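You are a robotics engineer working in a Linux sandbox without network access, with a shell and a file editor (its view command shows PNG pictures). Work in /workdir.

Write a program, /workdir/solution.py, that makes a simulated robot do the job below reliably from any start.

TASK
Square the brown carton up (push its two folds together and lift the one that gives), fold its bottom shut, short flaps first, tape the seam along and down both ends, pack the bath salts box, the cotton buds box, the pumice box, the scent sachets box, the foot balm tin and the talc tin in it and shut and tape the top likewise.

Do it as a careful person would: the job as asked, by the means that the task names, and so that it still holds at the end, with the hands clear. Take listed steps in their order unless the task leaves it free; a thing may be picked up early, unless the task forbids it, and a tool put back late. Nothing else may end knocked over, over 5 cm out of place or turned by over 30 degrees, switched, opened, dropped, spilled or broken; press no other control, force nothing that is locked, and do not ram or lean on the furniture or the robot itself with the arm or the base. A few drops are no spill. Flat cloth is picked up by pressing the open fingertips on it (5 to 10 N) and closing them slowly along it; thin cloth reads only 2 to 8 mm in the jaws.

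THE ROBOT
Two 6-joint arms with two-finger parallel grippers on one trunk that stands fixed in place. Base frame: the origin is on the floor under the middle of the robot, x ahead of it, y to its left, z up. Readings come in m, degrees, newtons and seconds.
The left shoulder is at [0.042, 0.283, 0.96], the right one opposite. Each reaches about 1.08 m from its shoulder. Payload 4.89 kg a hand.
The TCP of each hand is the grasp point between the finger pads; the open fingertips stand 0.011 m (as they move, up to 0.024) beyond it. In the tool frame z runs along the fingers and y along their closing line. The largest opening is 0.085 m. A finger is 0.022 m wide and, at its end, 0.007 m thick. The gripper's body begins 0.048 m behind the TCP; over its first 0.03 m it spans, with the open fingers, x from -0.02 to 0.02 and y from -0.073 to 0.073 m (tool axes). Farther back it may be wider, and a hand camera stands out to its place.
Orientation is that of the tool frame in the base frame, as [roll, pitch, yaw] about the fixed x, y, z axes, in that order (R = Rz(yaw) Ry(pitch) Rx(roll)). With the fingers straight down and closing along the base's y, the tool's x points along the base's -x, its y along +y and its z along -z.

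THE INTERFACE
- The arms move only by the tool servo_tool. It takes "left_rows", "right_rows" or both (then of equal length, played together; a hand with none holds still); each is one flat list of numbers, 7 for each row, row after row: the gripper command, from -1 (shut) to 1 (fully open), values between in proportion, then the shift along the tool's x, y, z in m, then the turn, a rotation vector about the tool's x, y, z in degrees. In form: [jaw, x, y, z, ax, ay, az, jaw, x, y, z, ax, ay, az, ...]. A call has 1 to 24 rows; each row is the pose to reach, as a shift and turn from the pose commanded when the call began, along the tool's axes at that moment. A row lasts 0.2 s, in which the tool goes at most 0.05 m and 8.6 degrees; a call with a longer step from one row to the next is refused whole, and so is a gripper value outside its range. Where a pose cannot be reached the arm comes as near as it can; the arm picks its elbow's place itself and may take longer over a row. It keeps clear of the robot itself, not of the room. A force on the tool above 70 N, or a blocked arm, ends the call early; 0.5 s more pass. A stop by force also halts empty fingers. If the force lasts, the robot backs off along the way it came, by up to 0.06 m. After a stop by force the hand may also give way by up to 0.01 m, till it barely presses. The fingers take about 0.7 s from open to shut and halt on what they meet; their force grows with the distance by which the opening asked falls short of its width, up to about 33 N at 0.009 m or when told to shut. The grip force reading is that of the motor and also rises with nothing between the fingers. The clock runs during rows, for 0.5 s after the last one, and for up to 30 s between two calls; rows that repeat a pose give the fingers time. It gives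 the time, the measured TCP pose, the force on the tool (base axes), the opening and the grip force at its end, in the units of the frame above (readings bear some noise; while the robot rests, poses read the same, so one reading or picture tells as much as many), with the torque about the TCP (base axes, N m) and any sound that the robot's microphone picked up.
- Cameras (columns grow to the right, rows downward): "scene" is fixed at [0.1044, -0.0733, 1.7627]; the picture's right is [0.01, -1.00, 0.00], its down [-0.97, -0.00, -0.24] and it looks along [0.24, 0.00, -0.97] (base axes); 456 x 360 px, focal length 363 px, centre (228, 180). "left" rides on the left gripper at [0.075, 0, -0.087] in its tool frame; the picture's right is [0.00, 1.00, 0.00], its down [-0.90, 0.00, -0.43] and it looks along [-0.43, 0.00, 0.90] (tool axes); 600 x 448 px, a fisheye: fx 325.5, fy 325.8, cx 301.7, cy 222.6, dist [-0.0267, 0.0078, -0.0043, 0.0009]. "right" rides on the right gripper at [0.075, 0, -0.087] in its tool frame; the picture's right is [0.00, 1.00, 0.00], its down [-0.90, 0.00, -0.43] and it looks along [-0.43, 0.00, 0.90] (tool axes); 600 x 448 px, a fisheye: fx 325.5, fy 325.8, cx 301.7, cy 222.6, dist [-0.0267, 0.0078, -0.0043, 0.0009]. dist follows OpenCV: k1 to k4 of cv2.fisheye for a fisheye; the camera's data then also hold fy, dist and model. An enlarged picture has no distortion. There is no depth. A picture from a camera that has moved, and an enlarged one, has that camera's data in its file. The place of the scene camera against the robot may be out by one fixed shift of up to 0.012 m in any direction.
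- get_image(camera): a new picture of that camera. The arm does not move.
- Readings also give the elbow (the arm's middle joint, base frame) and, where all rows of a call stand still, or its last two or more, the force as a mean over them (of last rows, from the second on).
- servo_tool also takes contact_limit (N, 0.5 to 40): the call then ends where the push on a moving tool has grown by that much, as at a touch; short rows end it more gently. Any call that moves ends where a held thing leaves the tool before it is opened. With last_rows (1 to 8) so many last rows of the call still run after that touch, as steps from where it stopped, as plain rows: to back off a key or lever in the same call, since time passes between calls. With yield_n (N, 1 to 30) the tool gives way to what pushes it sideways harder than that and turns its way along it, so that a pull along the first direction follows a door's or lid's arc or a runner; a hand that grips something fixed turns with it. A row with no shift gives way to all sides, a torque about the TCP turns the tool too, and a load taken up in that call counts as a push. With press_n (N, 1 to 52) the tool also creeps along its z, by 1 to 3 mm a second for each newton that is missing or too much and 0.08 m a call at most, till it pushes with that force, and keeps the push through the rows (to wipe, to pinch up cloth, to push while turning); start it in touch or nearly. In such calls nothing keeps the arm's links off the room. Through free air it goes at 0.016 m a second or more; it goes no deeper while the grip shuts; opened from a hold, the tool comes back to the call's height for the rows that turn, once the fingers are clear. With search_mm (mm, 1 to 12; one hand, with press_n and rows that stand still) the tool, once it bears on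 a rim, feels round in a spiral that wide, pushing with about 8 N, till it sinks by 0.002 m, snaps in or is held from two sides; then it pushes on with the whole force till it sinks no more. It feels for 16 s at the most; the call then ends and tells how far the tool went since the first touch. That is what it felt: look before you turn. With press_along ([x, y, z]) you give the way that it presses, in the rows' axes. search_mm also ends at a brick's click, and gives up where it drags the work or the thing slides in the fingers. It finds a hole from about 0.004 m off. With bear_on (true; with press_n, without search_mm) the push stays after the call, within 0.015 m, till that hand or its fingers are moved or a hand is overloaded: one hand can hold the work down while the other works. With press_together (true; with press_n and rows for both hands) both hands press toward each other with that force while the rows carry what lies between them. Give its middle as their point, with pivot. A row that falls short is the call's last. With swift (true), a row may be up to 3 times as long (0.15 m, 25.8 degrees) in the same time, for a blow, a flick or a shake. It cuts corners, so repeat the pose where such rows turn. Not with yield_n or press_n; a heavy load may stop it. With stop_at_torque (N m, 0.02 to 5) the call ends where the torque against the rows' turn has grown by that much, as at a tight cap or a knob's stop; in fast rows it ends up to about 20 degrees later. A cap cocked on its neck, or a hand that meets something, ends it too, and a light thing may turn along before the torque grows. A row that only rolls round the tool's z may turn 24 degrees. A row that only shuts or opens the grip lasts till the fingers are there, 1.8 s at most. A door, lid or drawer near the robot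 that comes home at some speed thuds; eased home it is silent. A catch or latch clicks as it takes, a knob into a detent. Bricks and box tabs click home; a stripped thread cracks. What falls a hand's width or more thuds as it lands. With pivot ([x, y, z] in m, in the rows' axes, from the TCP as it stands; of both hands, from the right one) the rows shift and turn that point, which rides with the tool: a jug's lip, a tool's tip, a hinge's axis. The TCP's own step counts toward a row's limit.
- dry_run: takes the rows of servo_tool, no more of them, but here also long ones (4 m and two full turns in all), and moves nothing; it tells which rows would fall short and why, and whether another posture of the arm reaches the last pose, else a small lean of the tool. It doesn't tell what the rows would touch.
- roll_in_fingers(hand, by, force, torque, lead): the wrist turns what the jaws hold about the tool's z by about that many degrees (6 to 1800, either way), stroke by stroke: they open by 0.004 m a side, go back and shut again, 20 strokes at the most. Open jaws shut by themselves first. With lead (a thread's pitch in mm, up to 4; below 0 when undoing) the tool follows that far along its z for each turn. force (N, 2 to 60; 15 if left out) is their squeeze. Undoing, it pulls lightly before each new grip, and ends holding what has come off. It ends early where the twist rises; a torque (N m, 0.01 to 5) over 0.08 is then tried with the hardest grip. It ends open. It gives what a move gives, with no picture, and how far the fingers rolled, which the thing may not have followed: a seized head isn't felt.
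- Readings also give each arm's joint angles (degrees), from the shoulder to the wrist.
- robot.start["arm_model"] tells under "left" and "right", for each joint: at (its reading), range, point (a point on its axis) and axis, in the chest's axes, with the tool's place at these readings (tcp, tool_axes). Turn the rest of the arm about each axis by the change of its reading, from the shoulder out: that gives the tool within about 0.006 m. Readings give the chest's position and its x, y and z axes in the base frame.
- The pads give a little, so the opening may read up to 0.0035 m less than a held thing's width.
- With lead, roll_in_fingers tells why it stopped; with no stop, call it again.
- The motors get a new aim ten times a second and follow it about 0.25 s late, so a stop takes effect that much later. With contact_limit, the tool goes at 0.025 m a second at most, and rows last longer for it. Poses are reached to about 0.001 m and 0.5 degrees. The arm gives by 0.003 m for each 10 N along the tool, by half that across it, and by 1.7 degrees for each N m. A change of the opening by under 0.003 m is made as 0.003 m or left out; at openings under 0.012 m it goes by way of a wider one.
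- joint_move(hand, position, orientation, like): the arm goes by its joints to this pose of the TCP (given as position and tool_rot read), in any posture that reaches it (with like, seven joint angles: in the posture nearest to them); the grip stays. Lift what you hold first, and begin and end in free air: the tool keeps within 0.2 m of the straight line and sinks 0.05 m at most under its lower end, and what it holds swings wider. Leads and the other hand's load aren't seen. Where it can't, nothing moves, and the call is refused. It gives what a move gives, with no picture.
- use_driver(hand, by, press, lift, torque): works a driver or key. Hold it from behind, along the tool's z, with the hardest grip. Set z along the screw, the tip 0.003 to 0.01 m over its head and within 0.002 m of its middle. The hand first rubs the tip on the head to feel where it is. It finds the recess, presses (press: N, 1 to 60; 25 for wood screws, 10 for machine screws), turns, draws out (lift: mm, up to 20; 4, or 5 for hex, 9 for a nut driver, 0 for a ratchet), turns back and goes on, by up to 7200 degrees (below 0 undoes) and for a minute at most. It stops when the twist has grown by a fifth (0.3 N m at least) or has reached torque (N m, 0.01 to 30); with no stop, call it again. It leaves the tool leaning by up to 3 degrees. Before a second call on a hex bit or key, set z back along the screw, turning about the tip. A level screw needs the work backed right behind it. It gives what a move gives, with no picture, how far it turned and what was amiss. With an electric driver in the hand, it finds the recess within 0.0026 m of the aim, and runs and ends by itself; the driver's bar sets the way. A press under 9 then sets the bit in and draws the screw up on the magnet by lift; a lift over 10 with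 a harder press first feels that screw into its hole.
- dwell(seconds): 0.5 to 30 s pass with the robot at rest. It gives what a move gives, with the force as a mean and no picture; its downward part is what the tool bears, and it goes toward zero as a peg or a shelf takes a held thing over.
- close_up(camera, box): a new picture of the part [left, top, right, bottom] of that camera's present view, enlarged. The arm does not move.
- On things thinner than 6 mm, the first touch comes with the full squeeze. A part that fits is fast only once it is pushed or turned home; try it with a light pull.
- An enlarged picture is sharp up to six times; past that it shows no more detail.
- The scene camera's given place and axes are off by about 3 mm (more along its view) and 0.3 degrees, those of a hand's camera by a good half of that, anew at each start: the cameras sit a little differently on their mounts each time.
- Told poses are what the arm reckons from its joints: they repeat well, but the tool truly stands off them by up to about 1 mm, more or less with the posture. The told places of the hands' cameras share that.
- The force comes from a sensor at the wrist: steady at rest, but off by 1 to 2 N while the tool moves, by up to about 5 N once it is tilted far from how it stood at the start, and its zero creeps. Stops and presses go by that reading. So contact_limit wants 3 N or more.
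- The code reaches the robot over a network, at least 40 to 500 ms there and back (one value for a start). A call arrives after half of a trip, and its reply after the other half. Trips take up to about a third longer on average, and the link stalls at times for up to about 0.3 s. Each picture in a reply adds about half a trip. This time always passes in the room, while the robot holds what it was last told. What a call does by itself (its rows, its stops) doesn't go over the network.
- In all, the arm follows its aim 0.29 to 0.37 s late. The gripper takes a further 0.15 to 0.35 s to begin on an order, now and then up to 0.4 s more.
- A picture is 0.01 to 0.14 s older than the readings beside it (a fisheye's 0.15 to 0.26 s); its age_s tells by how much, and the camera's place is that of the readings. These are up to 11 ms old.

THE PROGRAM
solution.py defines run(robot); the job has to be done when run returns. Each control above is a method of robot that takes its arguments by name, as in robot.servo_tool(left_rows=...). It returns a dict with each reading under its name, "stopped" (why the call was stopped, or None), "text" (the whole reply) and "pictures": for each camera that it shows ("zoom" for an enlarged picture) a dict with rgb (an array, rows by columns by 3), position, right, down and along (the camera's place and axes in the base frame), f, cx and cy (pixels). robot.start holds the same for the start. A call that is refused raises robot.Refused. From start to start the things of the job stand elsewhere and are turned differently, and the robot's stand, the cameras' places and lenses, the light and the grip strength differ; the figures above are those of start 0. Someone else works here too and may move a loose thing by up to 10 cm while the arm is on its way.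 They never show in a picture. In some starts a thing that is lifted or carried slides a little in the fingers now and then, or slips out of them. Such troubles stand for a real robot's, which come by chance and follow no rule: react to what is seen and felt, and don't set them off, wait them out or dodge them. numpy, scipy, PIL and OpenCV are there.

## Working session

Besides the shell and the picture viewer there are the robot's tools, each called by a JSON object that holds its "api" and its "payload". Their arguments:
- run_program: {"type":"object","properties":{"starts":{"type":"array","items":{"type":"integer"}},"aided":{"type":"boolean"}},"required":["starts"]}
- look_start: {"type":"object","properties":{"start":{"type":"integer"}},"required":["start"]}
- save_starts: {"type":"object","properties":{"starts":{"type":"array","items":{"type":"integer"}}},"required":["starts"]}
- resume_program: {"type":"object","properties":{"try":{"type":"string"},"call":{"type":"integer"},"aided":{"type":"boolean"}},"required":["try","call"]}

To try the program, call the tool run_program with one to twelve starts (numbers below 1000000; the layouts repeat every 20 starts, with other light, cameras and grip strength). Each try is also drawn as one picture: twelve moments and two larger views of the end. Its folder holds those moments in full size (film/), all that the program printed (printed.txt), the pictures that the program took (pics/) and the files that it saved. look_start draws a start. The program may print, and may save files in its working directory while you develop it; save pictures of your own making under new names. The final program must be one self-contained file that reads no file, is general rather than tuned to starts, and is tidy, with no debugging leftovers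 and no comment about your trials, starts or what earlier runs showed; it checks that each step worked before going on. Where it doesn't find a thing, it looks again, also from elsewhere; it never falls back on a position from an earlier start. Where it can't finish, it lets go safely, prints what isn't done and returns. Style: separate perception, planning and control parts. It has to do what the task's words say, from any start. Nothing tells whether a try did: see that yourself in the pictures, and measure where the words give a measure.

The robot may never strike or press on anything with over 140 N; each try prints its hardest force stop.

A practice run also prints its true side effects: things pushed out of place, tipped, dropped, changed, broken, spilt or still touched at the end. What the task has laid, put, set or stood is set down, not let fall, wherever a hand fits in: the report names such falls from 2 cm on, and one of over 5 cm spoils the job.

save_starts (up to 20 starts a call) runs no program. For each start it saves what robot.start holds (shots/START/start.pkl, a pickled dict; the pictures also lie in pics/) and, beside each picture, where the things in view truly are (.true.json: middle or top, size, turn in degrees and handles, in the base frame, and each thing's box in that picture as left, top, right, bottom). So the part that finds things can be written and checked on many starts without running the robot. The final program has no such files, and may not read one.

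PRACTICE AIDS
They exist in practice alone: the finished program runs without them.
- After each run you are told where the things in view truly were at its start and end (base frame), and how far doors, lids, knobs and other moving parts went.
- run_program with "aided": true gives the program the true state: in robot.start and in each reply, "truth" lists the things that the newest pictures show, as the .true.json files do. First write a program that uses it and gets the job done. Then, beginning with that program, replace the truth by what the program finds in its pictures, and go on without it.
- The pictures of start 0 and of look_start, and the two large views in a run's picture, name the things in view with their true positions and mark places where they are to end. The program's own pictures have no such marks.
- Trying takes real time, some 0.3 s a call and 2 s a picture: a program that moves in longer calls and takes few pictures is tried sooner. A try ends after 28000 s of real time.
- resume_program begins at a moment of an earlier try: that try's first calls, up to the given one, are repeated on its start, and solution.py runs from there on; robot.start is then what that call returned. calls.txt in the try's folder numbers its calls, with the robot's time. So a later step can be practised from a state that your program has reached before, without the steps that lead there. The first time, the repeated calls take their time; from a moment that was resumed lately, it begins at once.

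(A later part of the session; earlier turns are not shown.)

```bash
cd /workdir && cat src/s1_geom.py src/s2_things.py src/s4_arm.py
```

```text
"""Square up a flat carton, shut and tape its bottom, pack six goods, shut and tape its top.

Parts: geometry, the things, perception, planning (arm model, hand poses, choices) and control.
Lengths are in metres, angles in degrees, forces in newtons. A pose is a 4 x 4 matrix.
"""
from collections import namedtuple
from itertools import permutations, product

import cv2
import numpy as np
from scipy.spatial.transform import Rotation

# ======================================================================================
# Geometry
# ======================================================================================

X, Y, Z = np.eye(3)
HANDS = ("left", "right")


def unit(v):
    return v / np.linalg.norm(v, axis=-1, keepdims=True)


def sin(degrees):
    return np.sin(np.radians(degrees))


def cos(degrees):
    return np.cos(np.radians(degrees))


def pose(position=(0, 0, 0), axes=np.eye(3)):
    result = np.zeros(np.shape(axes)[:-2] + (4, 4))
    result[..., :3, :3], result[..., :3, 3], result[..., 3, 3] = axes, position, 1
    return result


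def turned(axis, degrees):
    return pose(axes=Rotation.from_rotvec(np.radians(degrees) * axis).as_matrix())


def placed(x, y, z, yaw):
    return pose((x, y, z)) @ turned(Z, yaw)


def yaw_of(frame):
    return np.degrees(np.arctan2(frame[1, 0], frame[0, 0]))


def apply(frame, points):
    return np.asarray(points) @ np.swapaxes(frame[..., :3, :3], -1, -2) + frame[..., None, :3, 3]


def difference(start, end):
    """Shift and rotation vector that lead from one pose to another, in the axes of the first."""
    step = np.linalg.inv(start) @ end
    return step[..., :3, 3], Rotation.from_matrix(step[..., :3, :3]).as_rotvec(degrees=True)


def blend(start, end, share):
    shift, spin = difference(start, end)
    return start @ pose(shift * share, Rotation.from_rotvec(spin * share, degrees=True).as_matrix())


def apart(first, second):
    """Distance and angle between two poses."""
    return tuple(np.linalg.norm(part, axis=-1) for part in difference(first, second))


def stages(*marks):
    """Rows that run evenly through marks, each given as (number of rows to get there, values...)."""
    rows = [np.array(marks[0][1:], float)]
    for count, *values in marks[1:]:
        rows += list(np.linspace(rows[-1], values, count + 1)[1:])
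    return rows


# ======================================================================================
# The things
# ======================================================================================

BOARD_Z = 0.748
BOARD_HALF = np.array([0.43, 0.17])

# The carton, measured between its creases. Its frame has x along the seam.
HALF_LENGTH, HALF_WIDTH, HALF_HEIGHT = 0.11, 0.075, 0.051
FLAP, CARD = 0.076, 0.003
SHORT_DROP = 0.004                      # the short flaps hinge this much below the long ones
FLAT_HALF = np.array([HALF_LENGTH + HALF_WIDTH, HALF_HEIGHT + FLAP])
ON_FLAPS = FLAP + HALF_HEIGHT - 0.001   # height of its middle on the open flaps,
ON_SIDE = HALF_WIDTH + CARD             # on a long wall
ON_BOTTOM = HALF_HEIGHT + CARD          # and on the shut bottom

# The tape gun lies on its side. Its frame has x from the handle to the head and z up.
GUN_HALF = np.array([0.154, 0.063, 0.029])
GUN_GRIP = np.array([-0.042, -0.0165, 0.0])
GUN_ROLL, ROLL_RADIUS = np.array([0.036, 0.011, 0.0]), 0.0545
GUN_ROLLER, ROLLER_RADIUS = np.array([0.1412, -0.0497, 0.0]), 0.012
HANDLE_ENDS, HANDLE_WIDTH = (-0.153, -0.026), 0.022

# Goods: length, width and height, whether round, and the range of their hue.
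Good = namedtuple("Good", "size round hue")
GOODS = {
    "bath salts box": Good((0.078, 0.050, 0.036), False, (255, 300)),
    "cotton buds box": Good((0.072, 0.046, 0.032), False, (160, 195)),
    "pumice box": Good((0.070, 0.044, 0.028), False, (18, 45)),
    "scent sachets box": Good((0.064, 0.048, 0.030), False, (320, 356)),
    "foot balm tin": Good((0.050, 0.050, 0.030), True, (90, 150)),
    "talc tin": Good((0.044, 0.044, 0.038), True, (200, 240)),
}

# The hand fits into the carton only along its centre line, so the goods go there in three stacks:
# place along the seam, lower thing, upper thing.
STACKS = (
    (-0.0640, "bath salts box", "pumice box"),
    (0.0665, "cotton buds box", "scent sachets box"),
    (0.0025, "talc tin", "foot balm tin"),
)

Box = namedtuple("Box", "frame half")


# ======================================================================================
# Planning: the arms and what they must keep clear of
# ======================================================================================

SIDE = {"left": 1.0, "right": -1.0}
SHOULDER = {hand: np.array([0.06, 0.42 * side, 0.96]) for hand, side in SIDE.items()}
UPPER_ARM, FOREARM, WRIST_OFFSET, WRIST, HAND_LENGTH = 0.425, 0.3922, 0.1337, 0.100, 0.242
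JOINT_LOW = np.array([-165.0, -90, 12, -62, 12, -172])
JOINT_HIGH = np.array([165.0, 108, 160, 269, 168, 172])
MOST_OPEN = 0.085
LINK_MARGIN = 0.008     # the robot halts by itself before its links meet
DECK = Box(pose((-0.12, 0, 0.4)), np.array([0.3, 0.7, 0.405]))
TABLE = Box(pose((0.7, 0, BOARD_Z - 0.5)), np.array([1.0, 1.5, 0.5]))


def finger_length(opening):
    """How far the fingertips stand beyond the TCP."""
    return np.interp(opening, [0, 0.0425, 0.051, 0.06, 0.073, MOST_OPEN], [0.0235, 0.0215, 0.0206, 0.0187, 0.0155, 0.011])


def forward(hand, joints):
    """Tool poses for rows of six joint angles, and the links as (start, end, radius, balls)."""
    side = SIDE[hand]
    pan, lift, elbow, pitch, swing, roll = np.moveaxis(joints, -1, 0)[..., None]
    out, across = X * cos(pan) - side * Y * sin(pan), Y * cos(pan) + side * X * sin(pan)
    upper, fore, wrist = (out * sin(a) + Z * cos(a) for a in (lift, lift + elbow, lift + elbow - pitch + 90))
    inward = -side * across
    shoulder = SHOULDER[hand] + 0 * out
    knee = shoulder + UPPER_ARM * upper
    wrist1 = knee + FOREARM * fore
    wrist2 = wrist1 + WRIST_OFFSET * inward
    wrist3 = wrist2 + WRIST * wrist
    z = inward * cos(swing) + np.cross(across, wrist) * sin(swing)
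    x = side * np.cross(z, wrist) * sin(roll) - wrist * cos(roll)
    links = (
        (shoulder, shoulder + 0.158 * inward, 0.06, 5),
        (shoulder + 0.138 * inward, shoulder + 0.138 * inward + 0.4 * upper, 0.05, 12),
        (knee + 0.027 * inward, knee + 0.147 * inward, 0.055, 4),
        (knee + 0.007 * inward + 0.01 * fore, wrist1 + 0.007 * inward, 0.039, 14),
        (wrist1 - 0.013 * inward, wrist1 + 0.127 * inward, 0.041, 6),
        (wrist2 - 0.01 * wrist, wrist2 + 0.11 * wrist, 0.041, 5),
        (wrist3 - 0.02 * z, wrist3 + 0.06 * z, 0.041, 4),
    )
    return pose(wrist3 + HAND_LENGTH * z, np.stack([x, np.cross(z, x), z], -1)), links


def inverse(hand, tools):
    """Joint angles for tool poses, with the elbow up; NaN where a pose is out of reach."""
    side, x, z = SIDE[hand], tools[..., :3, 0], tools[..., :3, 2]

    def dot(a, b):
        return (a * b).sum(-1)

    centre = tools[..., :3, 3] - HAND_LENGTH * z - SHOULDER[hand]
    with np.errstate(invalid="ignore", divide="ignore"):
        heading = np.arctan2(centre[..., 1], centre[..., 0])
        heading = heading + side * np.arcsin(WRIST_OFFSET / np.linalg.norm(centre[..., :2], axis=-1))
        out = X * np.cos(heading)[..., None] + Y * np.sin(heading)[..., None]
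        across = np.cross(Z, out)
        wrist = unit(np.cross(z, across))
        reach, rise = dot(centre - WRIST * wrist, out), (centre - WRIST * wrist)[..., 2]
        elbow = np.arccos((reach ** 2 + rise ** 2 - UPPER_ARM ** 2 - FOREARM ** 2) / (2 * UPPER_ARM * FOREARM))
        lift = np.arctan2(reach, rise) - np.arctan2(FOREARM * np.sin(elbow), UPPER_ARM + FOREARM * np.cos(elbow))
        pitch = lift + elbow + np.pi / 2 - np.arctan2(dot(wrist, out), wrist[..., 2])
        swing = np.arccos(-side * dot(across, z))
        roll = np.arctan2(side * dot(np.cross(z, wrist), x), -dot(wrist, x))
        joints = np.degrees(np.stack([-side * heading, lift, elbow, pitch, swing, roll], -1))
        joints[..., 3] = (joints[..., 3] + 76.5) % 360 - 76.5
    return joints


def hand_balls(opening):
    """Balls (x, y, z, radius in tool axes) that cover a hand; the last twelve are its fingers."""
    half, tip = opening / 2, finger_length(opening)
    knuckle = np.array([np.interp(opening, [0, 0.05], [0.054, 0.061]), np.interp(opening, [0, 0.05, MOST_OPEN], [-0.066, -0.079, -0.089])])
    link = np.linspace(knuckle, (half + 0.023, tip - 0.051), 3)
    balls = [(0, 0, -0.16, 0.039), (0, 0, -0.125, 0.039), (0.08, 0, -0.1, 0.021), (0.052, 0, -0.117, 0.01),
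             (-0.04, 0, -0.095, 0.018), (-0.04, 0, -0.112, 0.018), (0, 0.02, -0.078, 0.021), (0, -0.02, -0.078, 0.021)]
    balls += [(x, side * y, z, 0.008) for x in (-0.008, 0.008) for side in (1, -1) for y, z in link]
    balls += [(x, side * (half + y), tip - back, r) for x in (-0.005, 0.005) for side in (1, -1)
              for y, back, r in ((0.0065, 0.034, 0.007), (0.0065, 0.019, 0.007), (0.004, 0.005, 0.005))]
    return np.array(balls)


def box_distance(points, box):
    over = np.abs(apply(np.linalg.inv(box.frame), points)) - box.half
    return np.linalg.norm(np.maximum(over, 0), axis=-1) + np.minimum(over.max(-1), 0)


def ball_gap(first, second):
    """Least gap between two sets of balls, for each row of them."""
    a, b = first[..., :3], second[..., :3]
    square = (a * a).sum(-1)[..., None] + (b * b).sum(-1)[..., None, :] - 2 * a @ np.swapaxes(b, -1, -2)
    return (np.sqrt(np.maximum(square, 0)) - first[..., 3:] - second[..., None, :, 3]).min((-1, -2))


class Arm:
    """One arm in a number of postures, as balls. A load is given as balls in the tool's axes."""

    def __init__(self, hand, joints, opening, load=None):
        self.slack = np.nan_to_num(np.minimum(joints - JOINT_LOW, JOINT_HIGH - joints), nan=-90).min(-1)
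        tools, links = forward(hand, np.nan_to_num(joints))
        self.links = np.concatenate([
            np.insert(np.moveaxis(np.linspace(start, end, count), 0, -2), 3, radius + LINK_MARGIN, -1)
            for start, end, radius, count in links], -2)

        def carried(balls):
            points = apply(tools, balls[:, :3])
            return np.concatenate([points, np.broadcast_to(balls[:, 3:], points.shape[:-1] + (1,))], -1)

        hand_part = carried(hand_balls(opening))
        self.body, self.fingers = hand_part[..., :-12, :], hand_part[..., -12:, :]
        self.load = carried(np.zeros((0, 4)) if load is None else load)
        self.end = np.concatenate([hand_part, self.load], -2)

    def own_room(self):
        """Clearance from itself and the deck; a degree left in a joint counts as two millimetres."""
        moving = np.concatenate([self.links[..., 17:, :], self.end], -2)
        return np.minimum.reduce([
            self.slack * 0.002,
            ball_gap(self.end, self.links[..., :35, :]) + LINK_MARGIN,
            ball_gap(self.links[..., 35:, :], self.links[..., :13, :]),
            (box_distance(moving[..., :3], DECK) - moving[..., 3]).min(-1)])

    def room_among(self, boxes, parts=("links", "end")):
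        balls = np.concatenate([getattr(self, part) for part in parts], -2)
        return np.minimum.reduce([(box_distance(balls[..., :3], box) - balls[..., 3]).min(-1) for box in boxes])

    def room_from(self, other):
        return ball_gap(*(np.concatenate([arm.links, arm.end], -2).astype(np.float32) for arm in (self, other)))
```

```bash
cd /workdir && cat src/s5_moves.py; cat tmp/P.py tmp/explore.py tmp/ex2.py tmp/ex3.py
```

```text
# ======================================================================================
# Planning: the hand poses of each step, in the frame of the thing worked on
# ======================================================================================

Key = namedtuple("Key", "tool opening")


def fingertips(point, back, camera_side, opening):
    """The hand with the middle of its fingertips at point, its wrist toward back."""
    z = -unit(back)
    x = unit(camera_side - z * (camera_side @ z))
    return Key(pose(point - z * finger_length(opening), np.column_stack([x, np.cross(z, x), z])), opening)


def within(frame, keys):
    return [Key(frame @ key.tool, key.opening) for key in keys]


def moved(key, shift=0 * Z, opening=None):
    return Key(pose(shift) @ key.tool, key.opening if opening is None else opening)


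def squaring(long_angle, short_angle, squeeze):
    """Hands at the fold that gives (at +x of the flat carton) and at the other fold.

    The two lower panels stand at the given angles to the board, hinged at the crease between them.
    """
    crease = np.array([HALF_WIDTH - HALF_LENGTH, 0, CARD])
    giving = crease + 2 * HALF_LENGTH * (X * cos(long_angle) + Z * sin(long_angle))
    other = crease + 2 * HALF_WIDTH * (Z * sin(short_angle) - X * cos(short_angle))
    outward = unit(giving - other) * (CARD * sin((long_angle + short_angle) / 2) - squeeze)
    keys = []
    for fold, side, lean, below in ((giving + outward, 1, short_angle, 0.0025), (other - outward, -1, long_angle, 0.0015)):
        lean = max(0.0, lean - 70)
        back, out = Z * cos(lean) + side * X * sin(lean), side * X * cos(lean) - Z * sin(lean)
        keys.append(fingertips(fold + 0.011 * out - below * back, back, out, 0.051))
    return keys


SQUARING = stages((0, 2, 0, 0.0035), (4, 10, 0, 0.003), (6, 22, 0, 0.001), (4, 30, 5, 0.001), (5, 33, 20, 0.001),
                  (7, 35, 40, 0.001), (4, 38, 52, 0.001), (6, 42, 68, 0.001), (6, 45, 85, 0.001), (2, 46, 89, 0.001))
LOWERING = stages((0, 46, 89, 0.001), (7, 38, 70, 0.001), (9, 20, 70, 0.001), (7, 6, 72, 0.001), (2, 3, 66, 0))

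Clasp = namedtuple("Clasp", "roll left_camera right_camera")


def clasp(style, gap, skew=0.0):
    """Both hands on the middles of the end walls, in a frame at the carton's middle."""
    keys = []
    for out, camera in ((-X, style.left_camera), (X, style.right_camera)):
        up = turned(X, style.roll)[:3, 2]
        lean = 38 if camera > 0 else 48
        back, under = out * sin(lean) + up * cos(lean), out * cos(lean) - up * sin(lean)
        key = fingertips(out * (CARD + gap) + 0.011 * under, back, camera * under, 0.055)
        keys.append(Key(pose(out * HALF_LENGTH) @ turned(Y, skew) @ key.tool, key.opening))
    return keys


def quarter_turn(start, end, sense, share, lift=0.0):
    """The carton's middle on its way between two resting frames, rolling a quarter about its x."""
    angle = 90 * share
    frame = blend(start, end, share)
    frame[2, 3] = BOARD_Z + (start[2, 3] - BOARD_Z) * cos(angle) + (end[2, 3] - BOARD_Z) * sin(angle) + lift
    return frame @ turned(X, sense * angle)


# The poses below are given in the carton's mouth frame: x along the seam from the left hand's
# end to the right hand's, the origin midway between the creases of the upper long flaps.

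def short_flaps(angle, gap=0.0, skew=0.0):
    """Both hands on the outer faces of the short flaps, folded in by angle."""
    keys = []
    for end in (-X, X):
        out = turned(Z, skew)[:3, :3] @ end
        along, normal = Z * cos(angle) - out * sin(angle), out * cos(angle) + Z * sin(angle)
        back, side = Z * cos(25) + out * sin(25), out * cos(25) - Z * sin(25)
        point = end * HALF_LENGTH - SHORT_DROP * Z + 0.062 * along + normal * (CARD / 2 + gap + 0.011 * abs(side @ normal))
        keys.append(fingertips(point, back, side, 0.0595))
    return keys


Closing = namedtuple("Closing", "first keep_camera push_camera travel")


def keep_short_flaps(style, height):
    """The open right hand on both short flaps, beside the way of the first long flap."""
    return fingertips(-0.022 * style.first * Y + height * Z, Z, style.keep_camera * Y, MOST_OPEN)


def pinch_long_flap(style, angle, away=0.0, opening=0.0):
    """The left hand on the end of the first long flap."""
    out = style.first * Y
    along, normal = Z * cos(angle) - out * sin(angle), out * cos(angle) + Z * sin(angle)
    back = along * cos(60) - X * sin(60)
    centre = out * HALF_WIDTH + normal * CARD / 2 + 0.061 * along - 0.103 * X + away * back
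    return fingertips(centre - finger_length(opening) * back, back, -X, opening)


def push_long_flap(style, angle, gap=0.0, up=0.0):
    """The right hand with one finger behind the second long flap; at the end it bears on both."""
    out = -style.first * Y
    along, normal = Z * cos(angle) - out * sin(angle), out * cos(angle) + Z * sin(angle)
    point = out * (HALF_WIDTH - 0.02) + 0.055 * along + normal * (CARD + gap) + up * Z + 0.02 * style.travel * X
    return fingertips(point, Z, style.push_camera * X, 0.04)


Brace = namedtuple("Brace", "along across heading lean camera")


def brace(style, height):
    """The right hand's fingertips on the shut flaps, to hold the carton against the gun."""
    out = X * cos(style.heading) + Y * sin(style.heading)
    back, side = Z * cos(style.lean) + out * sin(style.lean), out * cos(style.lean) - Z * sin(style.lean)
    point = style.along * X + style.across * Y + (CARD + height + 0.011 * sin(style.lean)) * Z
    return fingertips(point, back, style.camera * side, 0.021)


GUN_IN_HAND = np.linalg.inv(pose(GUN_GRIP, np.column_stack([-X, Y, -Z])))
GUN_BALLS = np.array([(x, GUN_GRIP[1], 0, 0.017) for x in np.linspace(-0.14, -0.04, 5)]
                     + [(*(GUN_ROLL + 0.028 * (X * cos(a) + Y * sin(a))), 0.032) for a in range(0, 360, 60)]
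                     + [(0.1, -0.03, 0, 0.03), (0.128, -0.04, 0, 0.029)])
GIVE_ALONG, GIVE_ACROSS = 0.0003, 0.002    # m/N at the roller, along and across its line to the grip


def gun_load(in_hand):
    return np.column_stack([apply(in_hand, GUN_BALLS[:, :3]), GUN_BALLS[:, 3]])


def rolling(travel, in_hand, along, height, slope, push_along=0.0, push_down=0.0):
    """The left hand with the gun's roller at a place on the seam's plane, pushing with given forces.

    along runs with the stroke; slope is the angle by which the gun points below that direction.
    """
    ahead = travel * X
    x, y = ahead * cos(slope) - Z * sin(slope), -ahead * sin(slope) - Z * cos(slope)
    gun = pose(ahead * along + Z * height, np.column_stack([x, y, np.cross(x, y)])) @ pose(-GUN_ROLLER)
    lever, push = gun[:3, :3] @ unit(GUN_ROLLER - GUN_GRIP), ahead * push_along - Z * push_down
    give = GIVE_ACROSS * push + (GIVE_ALONG - GIVE_ACROSS) * lever * (lever @ push)
    return Key(pose(give) @ gun @ np.linalg.inv(in_hand), 0.0)


WALL_AT, TOP_AT = HALF_LENGTH + CARD + ROLLER_RADIUS, CARD + ROLLER_RADIUS    # the roller's middle in touch
LEG = 0.056
START_SLOPE, TOP_SLOPE, END_SLOPE = 48, 75, 153
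HAND_OVER, TOP_END = -0.05, 0.106


import glob
for f in sorted(glob.glob('/workdir/src/s[1-6]_*.py')): exec(open(f).read())
import json,time
np.set_printoptions(precision=3,suppress=True,linewidth=170)
exec(open('tmp/P.py').read())
import sys
def room(frames,left,right,boxes,load=None,chain=True):
    """left,right: lists of keys (or None) played together"""
    out=np.full(len(frames),0.2); prev={}
    for l,r in zip(left,right):
        arms=[]
        for h,k in zip(HANDS,(l,r)):
            if k is None: continue
            q=inverse(h,frames@k.tool); a=Arm(h,q,k.opening,load if h=='left' else None); arms.append(a)
            out=np.minimum(out,np.minimum(a.own_room(),a.room_among(boxes)))
            if h in prev: out[np.abs(q-prev[h]).max(-1)>150]=-1
            prev[h]=q
        if len(arms)==2: out=np.minimum(out,arms[0].room_from(arms[1]))
    return out
def leaf(B):
    return [Box(B@pose((0.2425,-0.155,0.8725))@turned(Y,27)@pose((0.04,0,0)),np.array([0.04,0.3,0.149])),Box(B@pose((0.38,-0.155,0.87)),np.array([0.07,0.3,0.135]))]
def explore(bx,by,byaw,top):
    B=placed(bx,by,0,byaw+90); z=BOARD_Z+(ON_BOTTOM if top else ON_FLAPS)+HALF_HEIGHT
    boxes=leaf(B)+[Box(B@pose((0,0.327,0.777)),GUN_HALF)]
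    if not top: boxes.append(Box(B@pose((0,-0.315,0.767)),np.array([0.17,0.115,0.019])))
    cand=[]
    for x,y,yaw in product((-0.08,-0.04,0,0.04,0.08),(-0.12,-0.06,0,0.06,0.12),range(-150,-29,15)):
        f=placed(x,y,z,yaw); c=apply(f,[[sx*0.113,sy*0.078,0] for sx in(1,-1) for sy in (1,-1)])
        if np.abs(c[:,0]).max()<0.165 and c[:,1].max()<0.24 and c[:,1].min()>(-0.18): cand.append((x,y,yaw,B@f))
    F=np.array([c[3] for c in cand]); L=gun_load(GUN_IN_HAND)
    ks=[short_flaps(0,0.02),short_flaps(60),short_flaps(125)]
    A=room(F,[k[0] for k in ks],[k[1] for k in ks],boxes)
    Bv={(f,k):room(F,[pinch_long_flap(s,0,0.06),pinch_long_flap(s,0),pinch_long_flap(s,70),pinch_long_flap(s,70)],[keep_short_flaps(s,h) for h in(0.1,0,0,0.1)],boxes) for f in(1,-1) for k in(1,-1) for s in[Closing(f,k,1,1)]}
    G=lambda t,*a:rolling(t,GUN_IN_HAND,*a); nog=[b for i,b in enumerate(boxes) if i!=2]
    Cv={}
    for f,p,t in product((1,-1),repeat=3):
        s=Closing(f,1,p,t)
        Cv[f,p,t]=np.minimum(room(F,[pinch_long_flap(s,70)]*2+[pinch_long_flap(s,70,0.07)],[push_long_flap(s,0,0.015),push_long_flap(s,70),push_long_flap(s,90)],boxes),
            room(F,[G(t,-WALL_AT-0.02,-LEG,48),G(t,-WALL_AT,0,48),G(t,-0.108,TOP_AT,75),G(t,HAND_OVER,TOP_AT,75)],[push_long_flap(s,90)]*4,nog,L))
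    Dv={}
    for t in (1,-1):
        gk=[G(t,TOP_END,TOP_AT,75),G(t,0.119,TOP_AT,115),G(t,WALL_AT,-0.008,153),G(t,WALL_AT,-LEG,153),G(t,WALL_AT+0.075,0.02,140)]
        solo=room(F,[G(t,HAND_OVER,TOP_AT,75)]+gk,[None]*6,nog,L); ok=solo>0
        for al,ac,hd,ln,cm in [(al,ac,hd,ln,cm) for al in(-0.06,0.0,0.05) for ac in (-0.05,) for hd in(-160,-120,-90,-60) for ln in (30,50,68) for cm in (1,-1)]:
            r=np.full(len(F),-1.)
            if ok.any(): r[ok]=np.minimum(solo[ok],room(F[ok],gk,[brace(Brace(al*t,ac*t,hd+(0 if t>0 else 180),ln,cm),0)]*5,nog,L))
            Dv[t,al,hd,ln,cm]=r
    res=[]
    for i,c in enumerate(cand):
        for t in (1,-1):
            d=max((v[i],k[1:]) for k,v in Dv.items() if k[0]==t)
            bc=max((min(Bv[f,k][i],Cv[f,p,t][i]),(f,k,p)) for f in(1,-1) for k in(1,-1) for p in(1,-1))
            res.append((min(A[i],bc[0],d[0]),min(A[i],.04)+min(bc[0],.04)+min(d[0],.04),c[:3],t,A[i],bc,d))
    res.sort(key=lambda r:(-round(r[0],3),-r[1]))
    fmt=lambda r:'  %s t%d min %.0f | A %.0f BC %.0f %s D %.0f %s'%(r[2],r[3],r[0]*1e3,r[4]*1e3,r[5][0]*1e3,r[5][1],r[6][0]*1e3,r[6][1])
    print('board',bx,by,byaw,'top' if top else 'bottom',len(cand),'ok>8mm:',sum(r[0]>0.008 for r in res))
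    for r in res[:3]: print(fmt(r))
    for r in [r for r in res if r[2][2]==-90][:1]: print(fmt(r),'(-90)')
    sys.stdout.flush()
if __name__=='__main__':
    for b in eval(sys.argv[1]):
        for top in (0,1): explore(*b,top)
exec(open('tmp/explore.py').read().split("def explore")[0])
def inhand(lam,cam):
    back=Z*cos(lam)-X*sin(lam); z=-back; x=cam*(X*cos(lam)+Z*sin(lam))
    return np.linalg.inv(pose(GUN_GRIP,np.column_stack([x,np.cross(z,x),z])))
BOARDS=[(0.405,0.095,-90),(0.455,0.195,-90),(0.555,0.195,-90),(0.444,0.04,-90),(0.672,0.099,-135),(0.815,0.1,-135)]
def cands(B,z,yaws):
    cand=[]
    for x,y,yaw in product((-0.08,-0.04,0,0.04,0.08),(-0.1,-0.05,0,0.05,0.1,0.15),yaws):
        f=placed(x,y,z,yaw); c=apply(f,[[sx*0.113,sy*0.078,0] for sx in(1,-1) for sy in (1,-1)])
        if np.abs(c[:,0]).max()<0.168 and c[:,1].max()<0.25 and c[:,1].min()>(-0.19): cand.append((x,y,yaw,B@f))
    return cand
if __name__=='__main__':
  for (s0,s1) in ((48,153),(65,138)):
    print('slopes',s0,s1)
    for b in BOARDS:
      B=placed(b[0],b[1],0,b[2]+90); boxes=leaf(B); line=[]
      for lam,cam in ((0,-1),(0,1),(25,-1),(25,1),(45,1),(-20,-1)):
        IH=inhand(lam,cam); L=gun_load(IH); r=[]
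        for top in (0,1):
            z=BOARD_Z+(ON_BOTTOM if top else ON_FLAPS)+HALF_HEIGHT; cand=cands(B,z,range(-180,180,15)); F=np.array([c[3] for c in cand]); G=lambda *a:rolling(1,IH,*a)
            ks=[G(-WALL_AT-0.02,-LEG,s0),G(-0.108,TOP_AT,75),G(0,TOP_AT,75),G(TOP_END,TOP_AT,75),G(0.119,TOP_AT,115),G(WALL_AT,-LEG,s1),G(WALL_AT+0.04,0.04,s1-10)]
            r.append(room(F,ks,[None]*9,boxes,L))
        r=np.minimum(*r); ok=r>0.01; ys=sorted({cand[i][2] for i in np.flatnonzero(ok)})
        if ok.any(): line.append('l%d/%d:%d%s'%(lam,cam,ok.sum(),str(ys).replace(' ','')))
      print(' ',b,' '.join(line))
exec(open('tmp/ex2.py').read().split("if __name__")[0])
lam=float(sys.argv[2]); IH=inhand(lam,1); L=gun_load(IH); s0,s1=eval(sys.argv[3]); t=-1
def tilt(key,hd,ln):
    p=key.tool[:3,3]+key.tool[:3,2]*finger_length(key.opening)
    return Key(pose(p)@turned(Y*cos(hd)-X*sin(hd),ln)@pose(-p)@key.tool,key.opening)
for b in [BOARDS[i] for i in eval(sys.argv[1])]:
  for top in (0,1):
    B=placed(b[0],b[1],0,b[2]+90); z=BOARD_Z+(ON_BOTTOM if top else ON_FLAPS)+HALF_HEIGHT
    nog=leaf(B)+([] if top else [Box(B@pose((0,-0.315,0.767)),np.array([0.17,0.115,0.019]))]); boxes=nog+[Box(B@pose((0,0.327,0.777)),GUN_HALF)]
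    cand=cands(B,z,range(-165,-44,15)); F=np.array([c[3] for c in cand]); G=lambda *a:rolling(t,IH,*a)
    g1=[G(-WALL_AT-0.02,-LEG,s0),G(-WALL_AT,0,s0),G(-0.108,TOP_AT,75),G(HAND_OVER,TOP_AT,75)]
    g2=[G(TOP_END,TOP_AT,75),G(0.119,TOP_AT,115),G(WALL_AT,-0.008,s1),G(WALL_AT,-LEG,s1),G(WALL_AT+0.05,0.04,s1-10)]
    solo=room(F,g1+g2,[None]*9,nog,L); keep=solo>0.005; cand=[c for c,k in zip(cand,keep) if k]; F=F[keep]; solo=solo[keep]
    if not len(F): print(b,top,'none'); continue
    ks=[short_flaps(0,0.02),short_flaps(60),short_flaps(125)]
    A=room(F,[k[0] for k in ks],[k[1] for k in ks],boxes)
    Bv={(f,k):room(F,[pinch_long_flap(s,0,0.06),pinch_long_flap(s,0),pinch_long_flap(s,70),pinch_long_flap(s,70)],[keep_short_flaps(s,h) for h in(0.1,0,0,0.1)],boxes) for f in(1,-1) for k in(1,-1) for s in[Closing(f,k,1,1)]}
    Cv={}
    for f,p in product((1,-1),repeat=2):
        s=Closing(f,1,p,t); c0=room(F,[pinch_long_flap(s,70)]*2+[pinch_long_flap(s,70,0.07)],[push_long_flap(s,0,0.015),push_long_flap(s,70),push_long_flap(s,90)],boxes)
        for ln in (-40,-20,0,20): Cv[f,p,ln]=np.minimum(c0,room(F,g1,[tilt(push_long_flap(s,90),0,ln)]*4,nog,L))
    Dv={(al,hd,ln,cm):room(F,g2,[brace(Brace(al,0,hd,ln,cm),0)]*5,nog,L) for al in (0.03,0.07) for hd in (-45,0,45,90) for ln in (0,25,50) for cm in (1,-1)}
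    res=[]
    for i,c in enumerate(cand):
        d=max((v[i],k) for k,v in Dv.items())
        bc=max((min(Bv[f,k][i],Cv[f,p,ln][i]),(f,k,p,ln)) for f in(1,-1) for k in(1,-1) for p in(1,-1) for ln in (-40,-20,0,20))
        res.append((min(A[i],bc[0],d[0],solo[i]),min(A[i],.04)+min(bc[0],.04)+min(d[0],.04),c[:3],solo[i],A[i],bc,d))
    res.sort(key=lambda r:(-round(r[0],3),-r[1]))
    fmt=lambda r:'  %s min %.0f | solo %.0f A %.0f BC %.0f %s D %.0f %s'%(r[2],r[0]*1e3,r[3]*1e3,r[4]*1e3,r[5][0]*1e3,r[5][1],r[6][0]*1e3,r[6][1])
    print(b,'top' if top else 'bottom',len(cand),'ok>8mm:',sum(r[0]>0.008 for r in res))
    for r in res[:2]: print(fmt(r))
```

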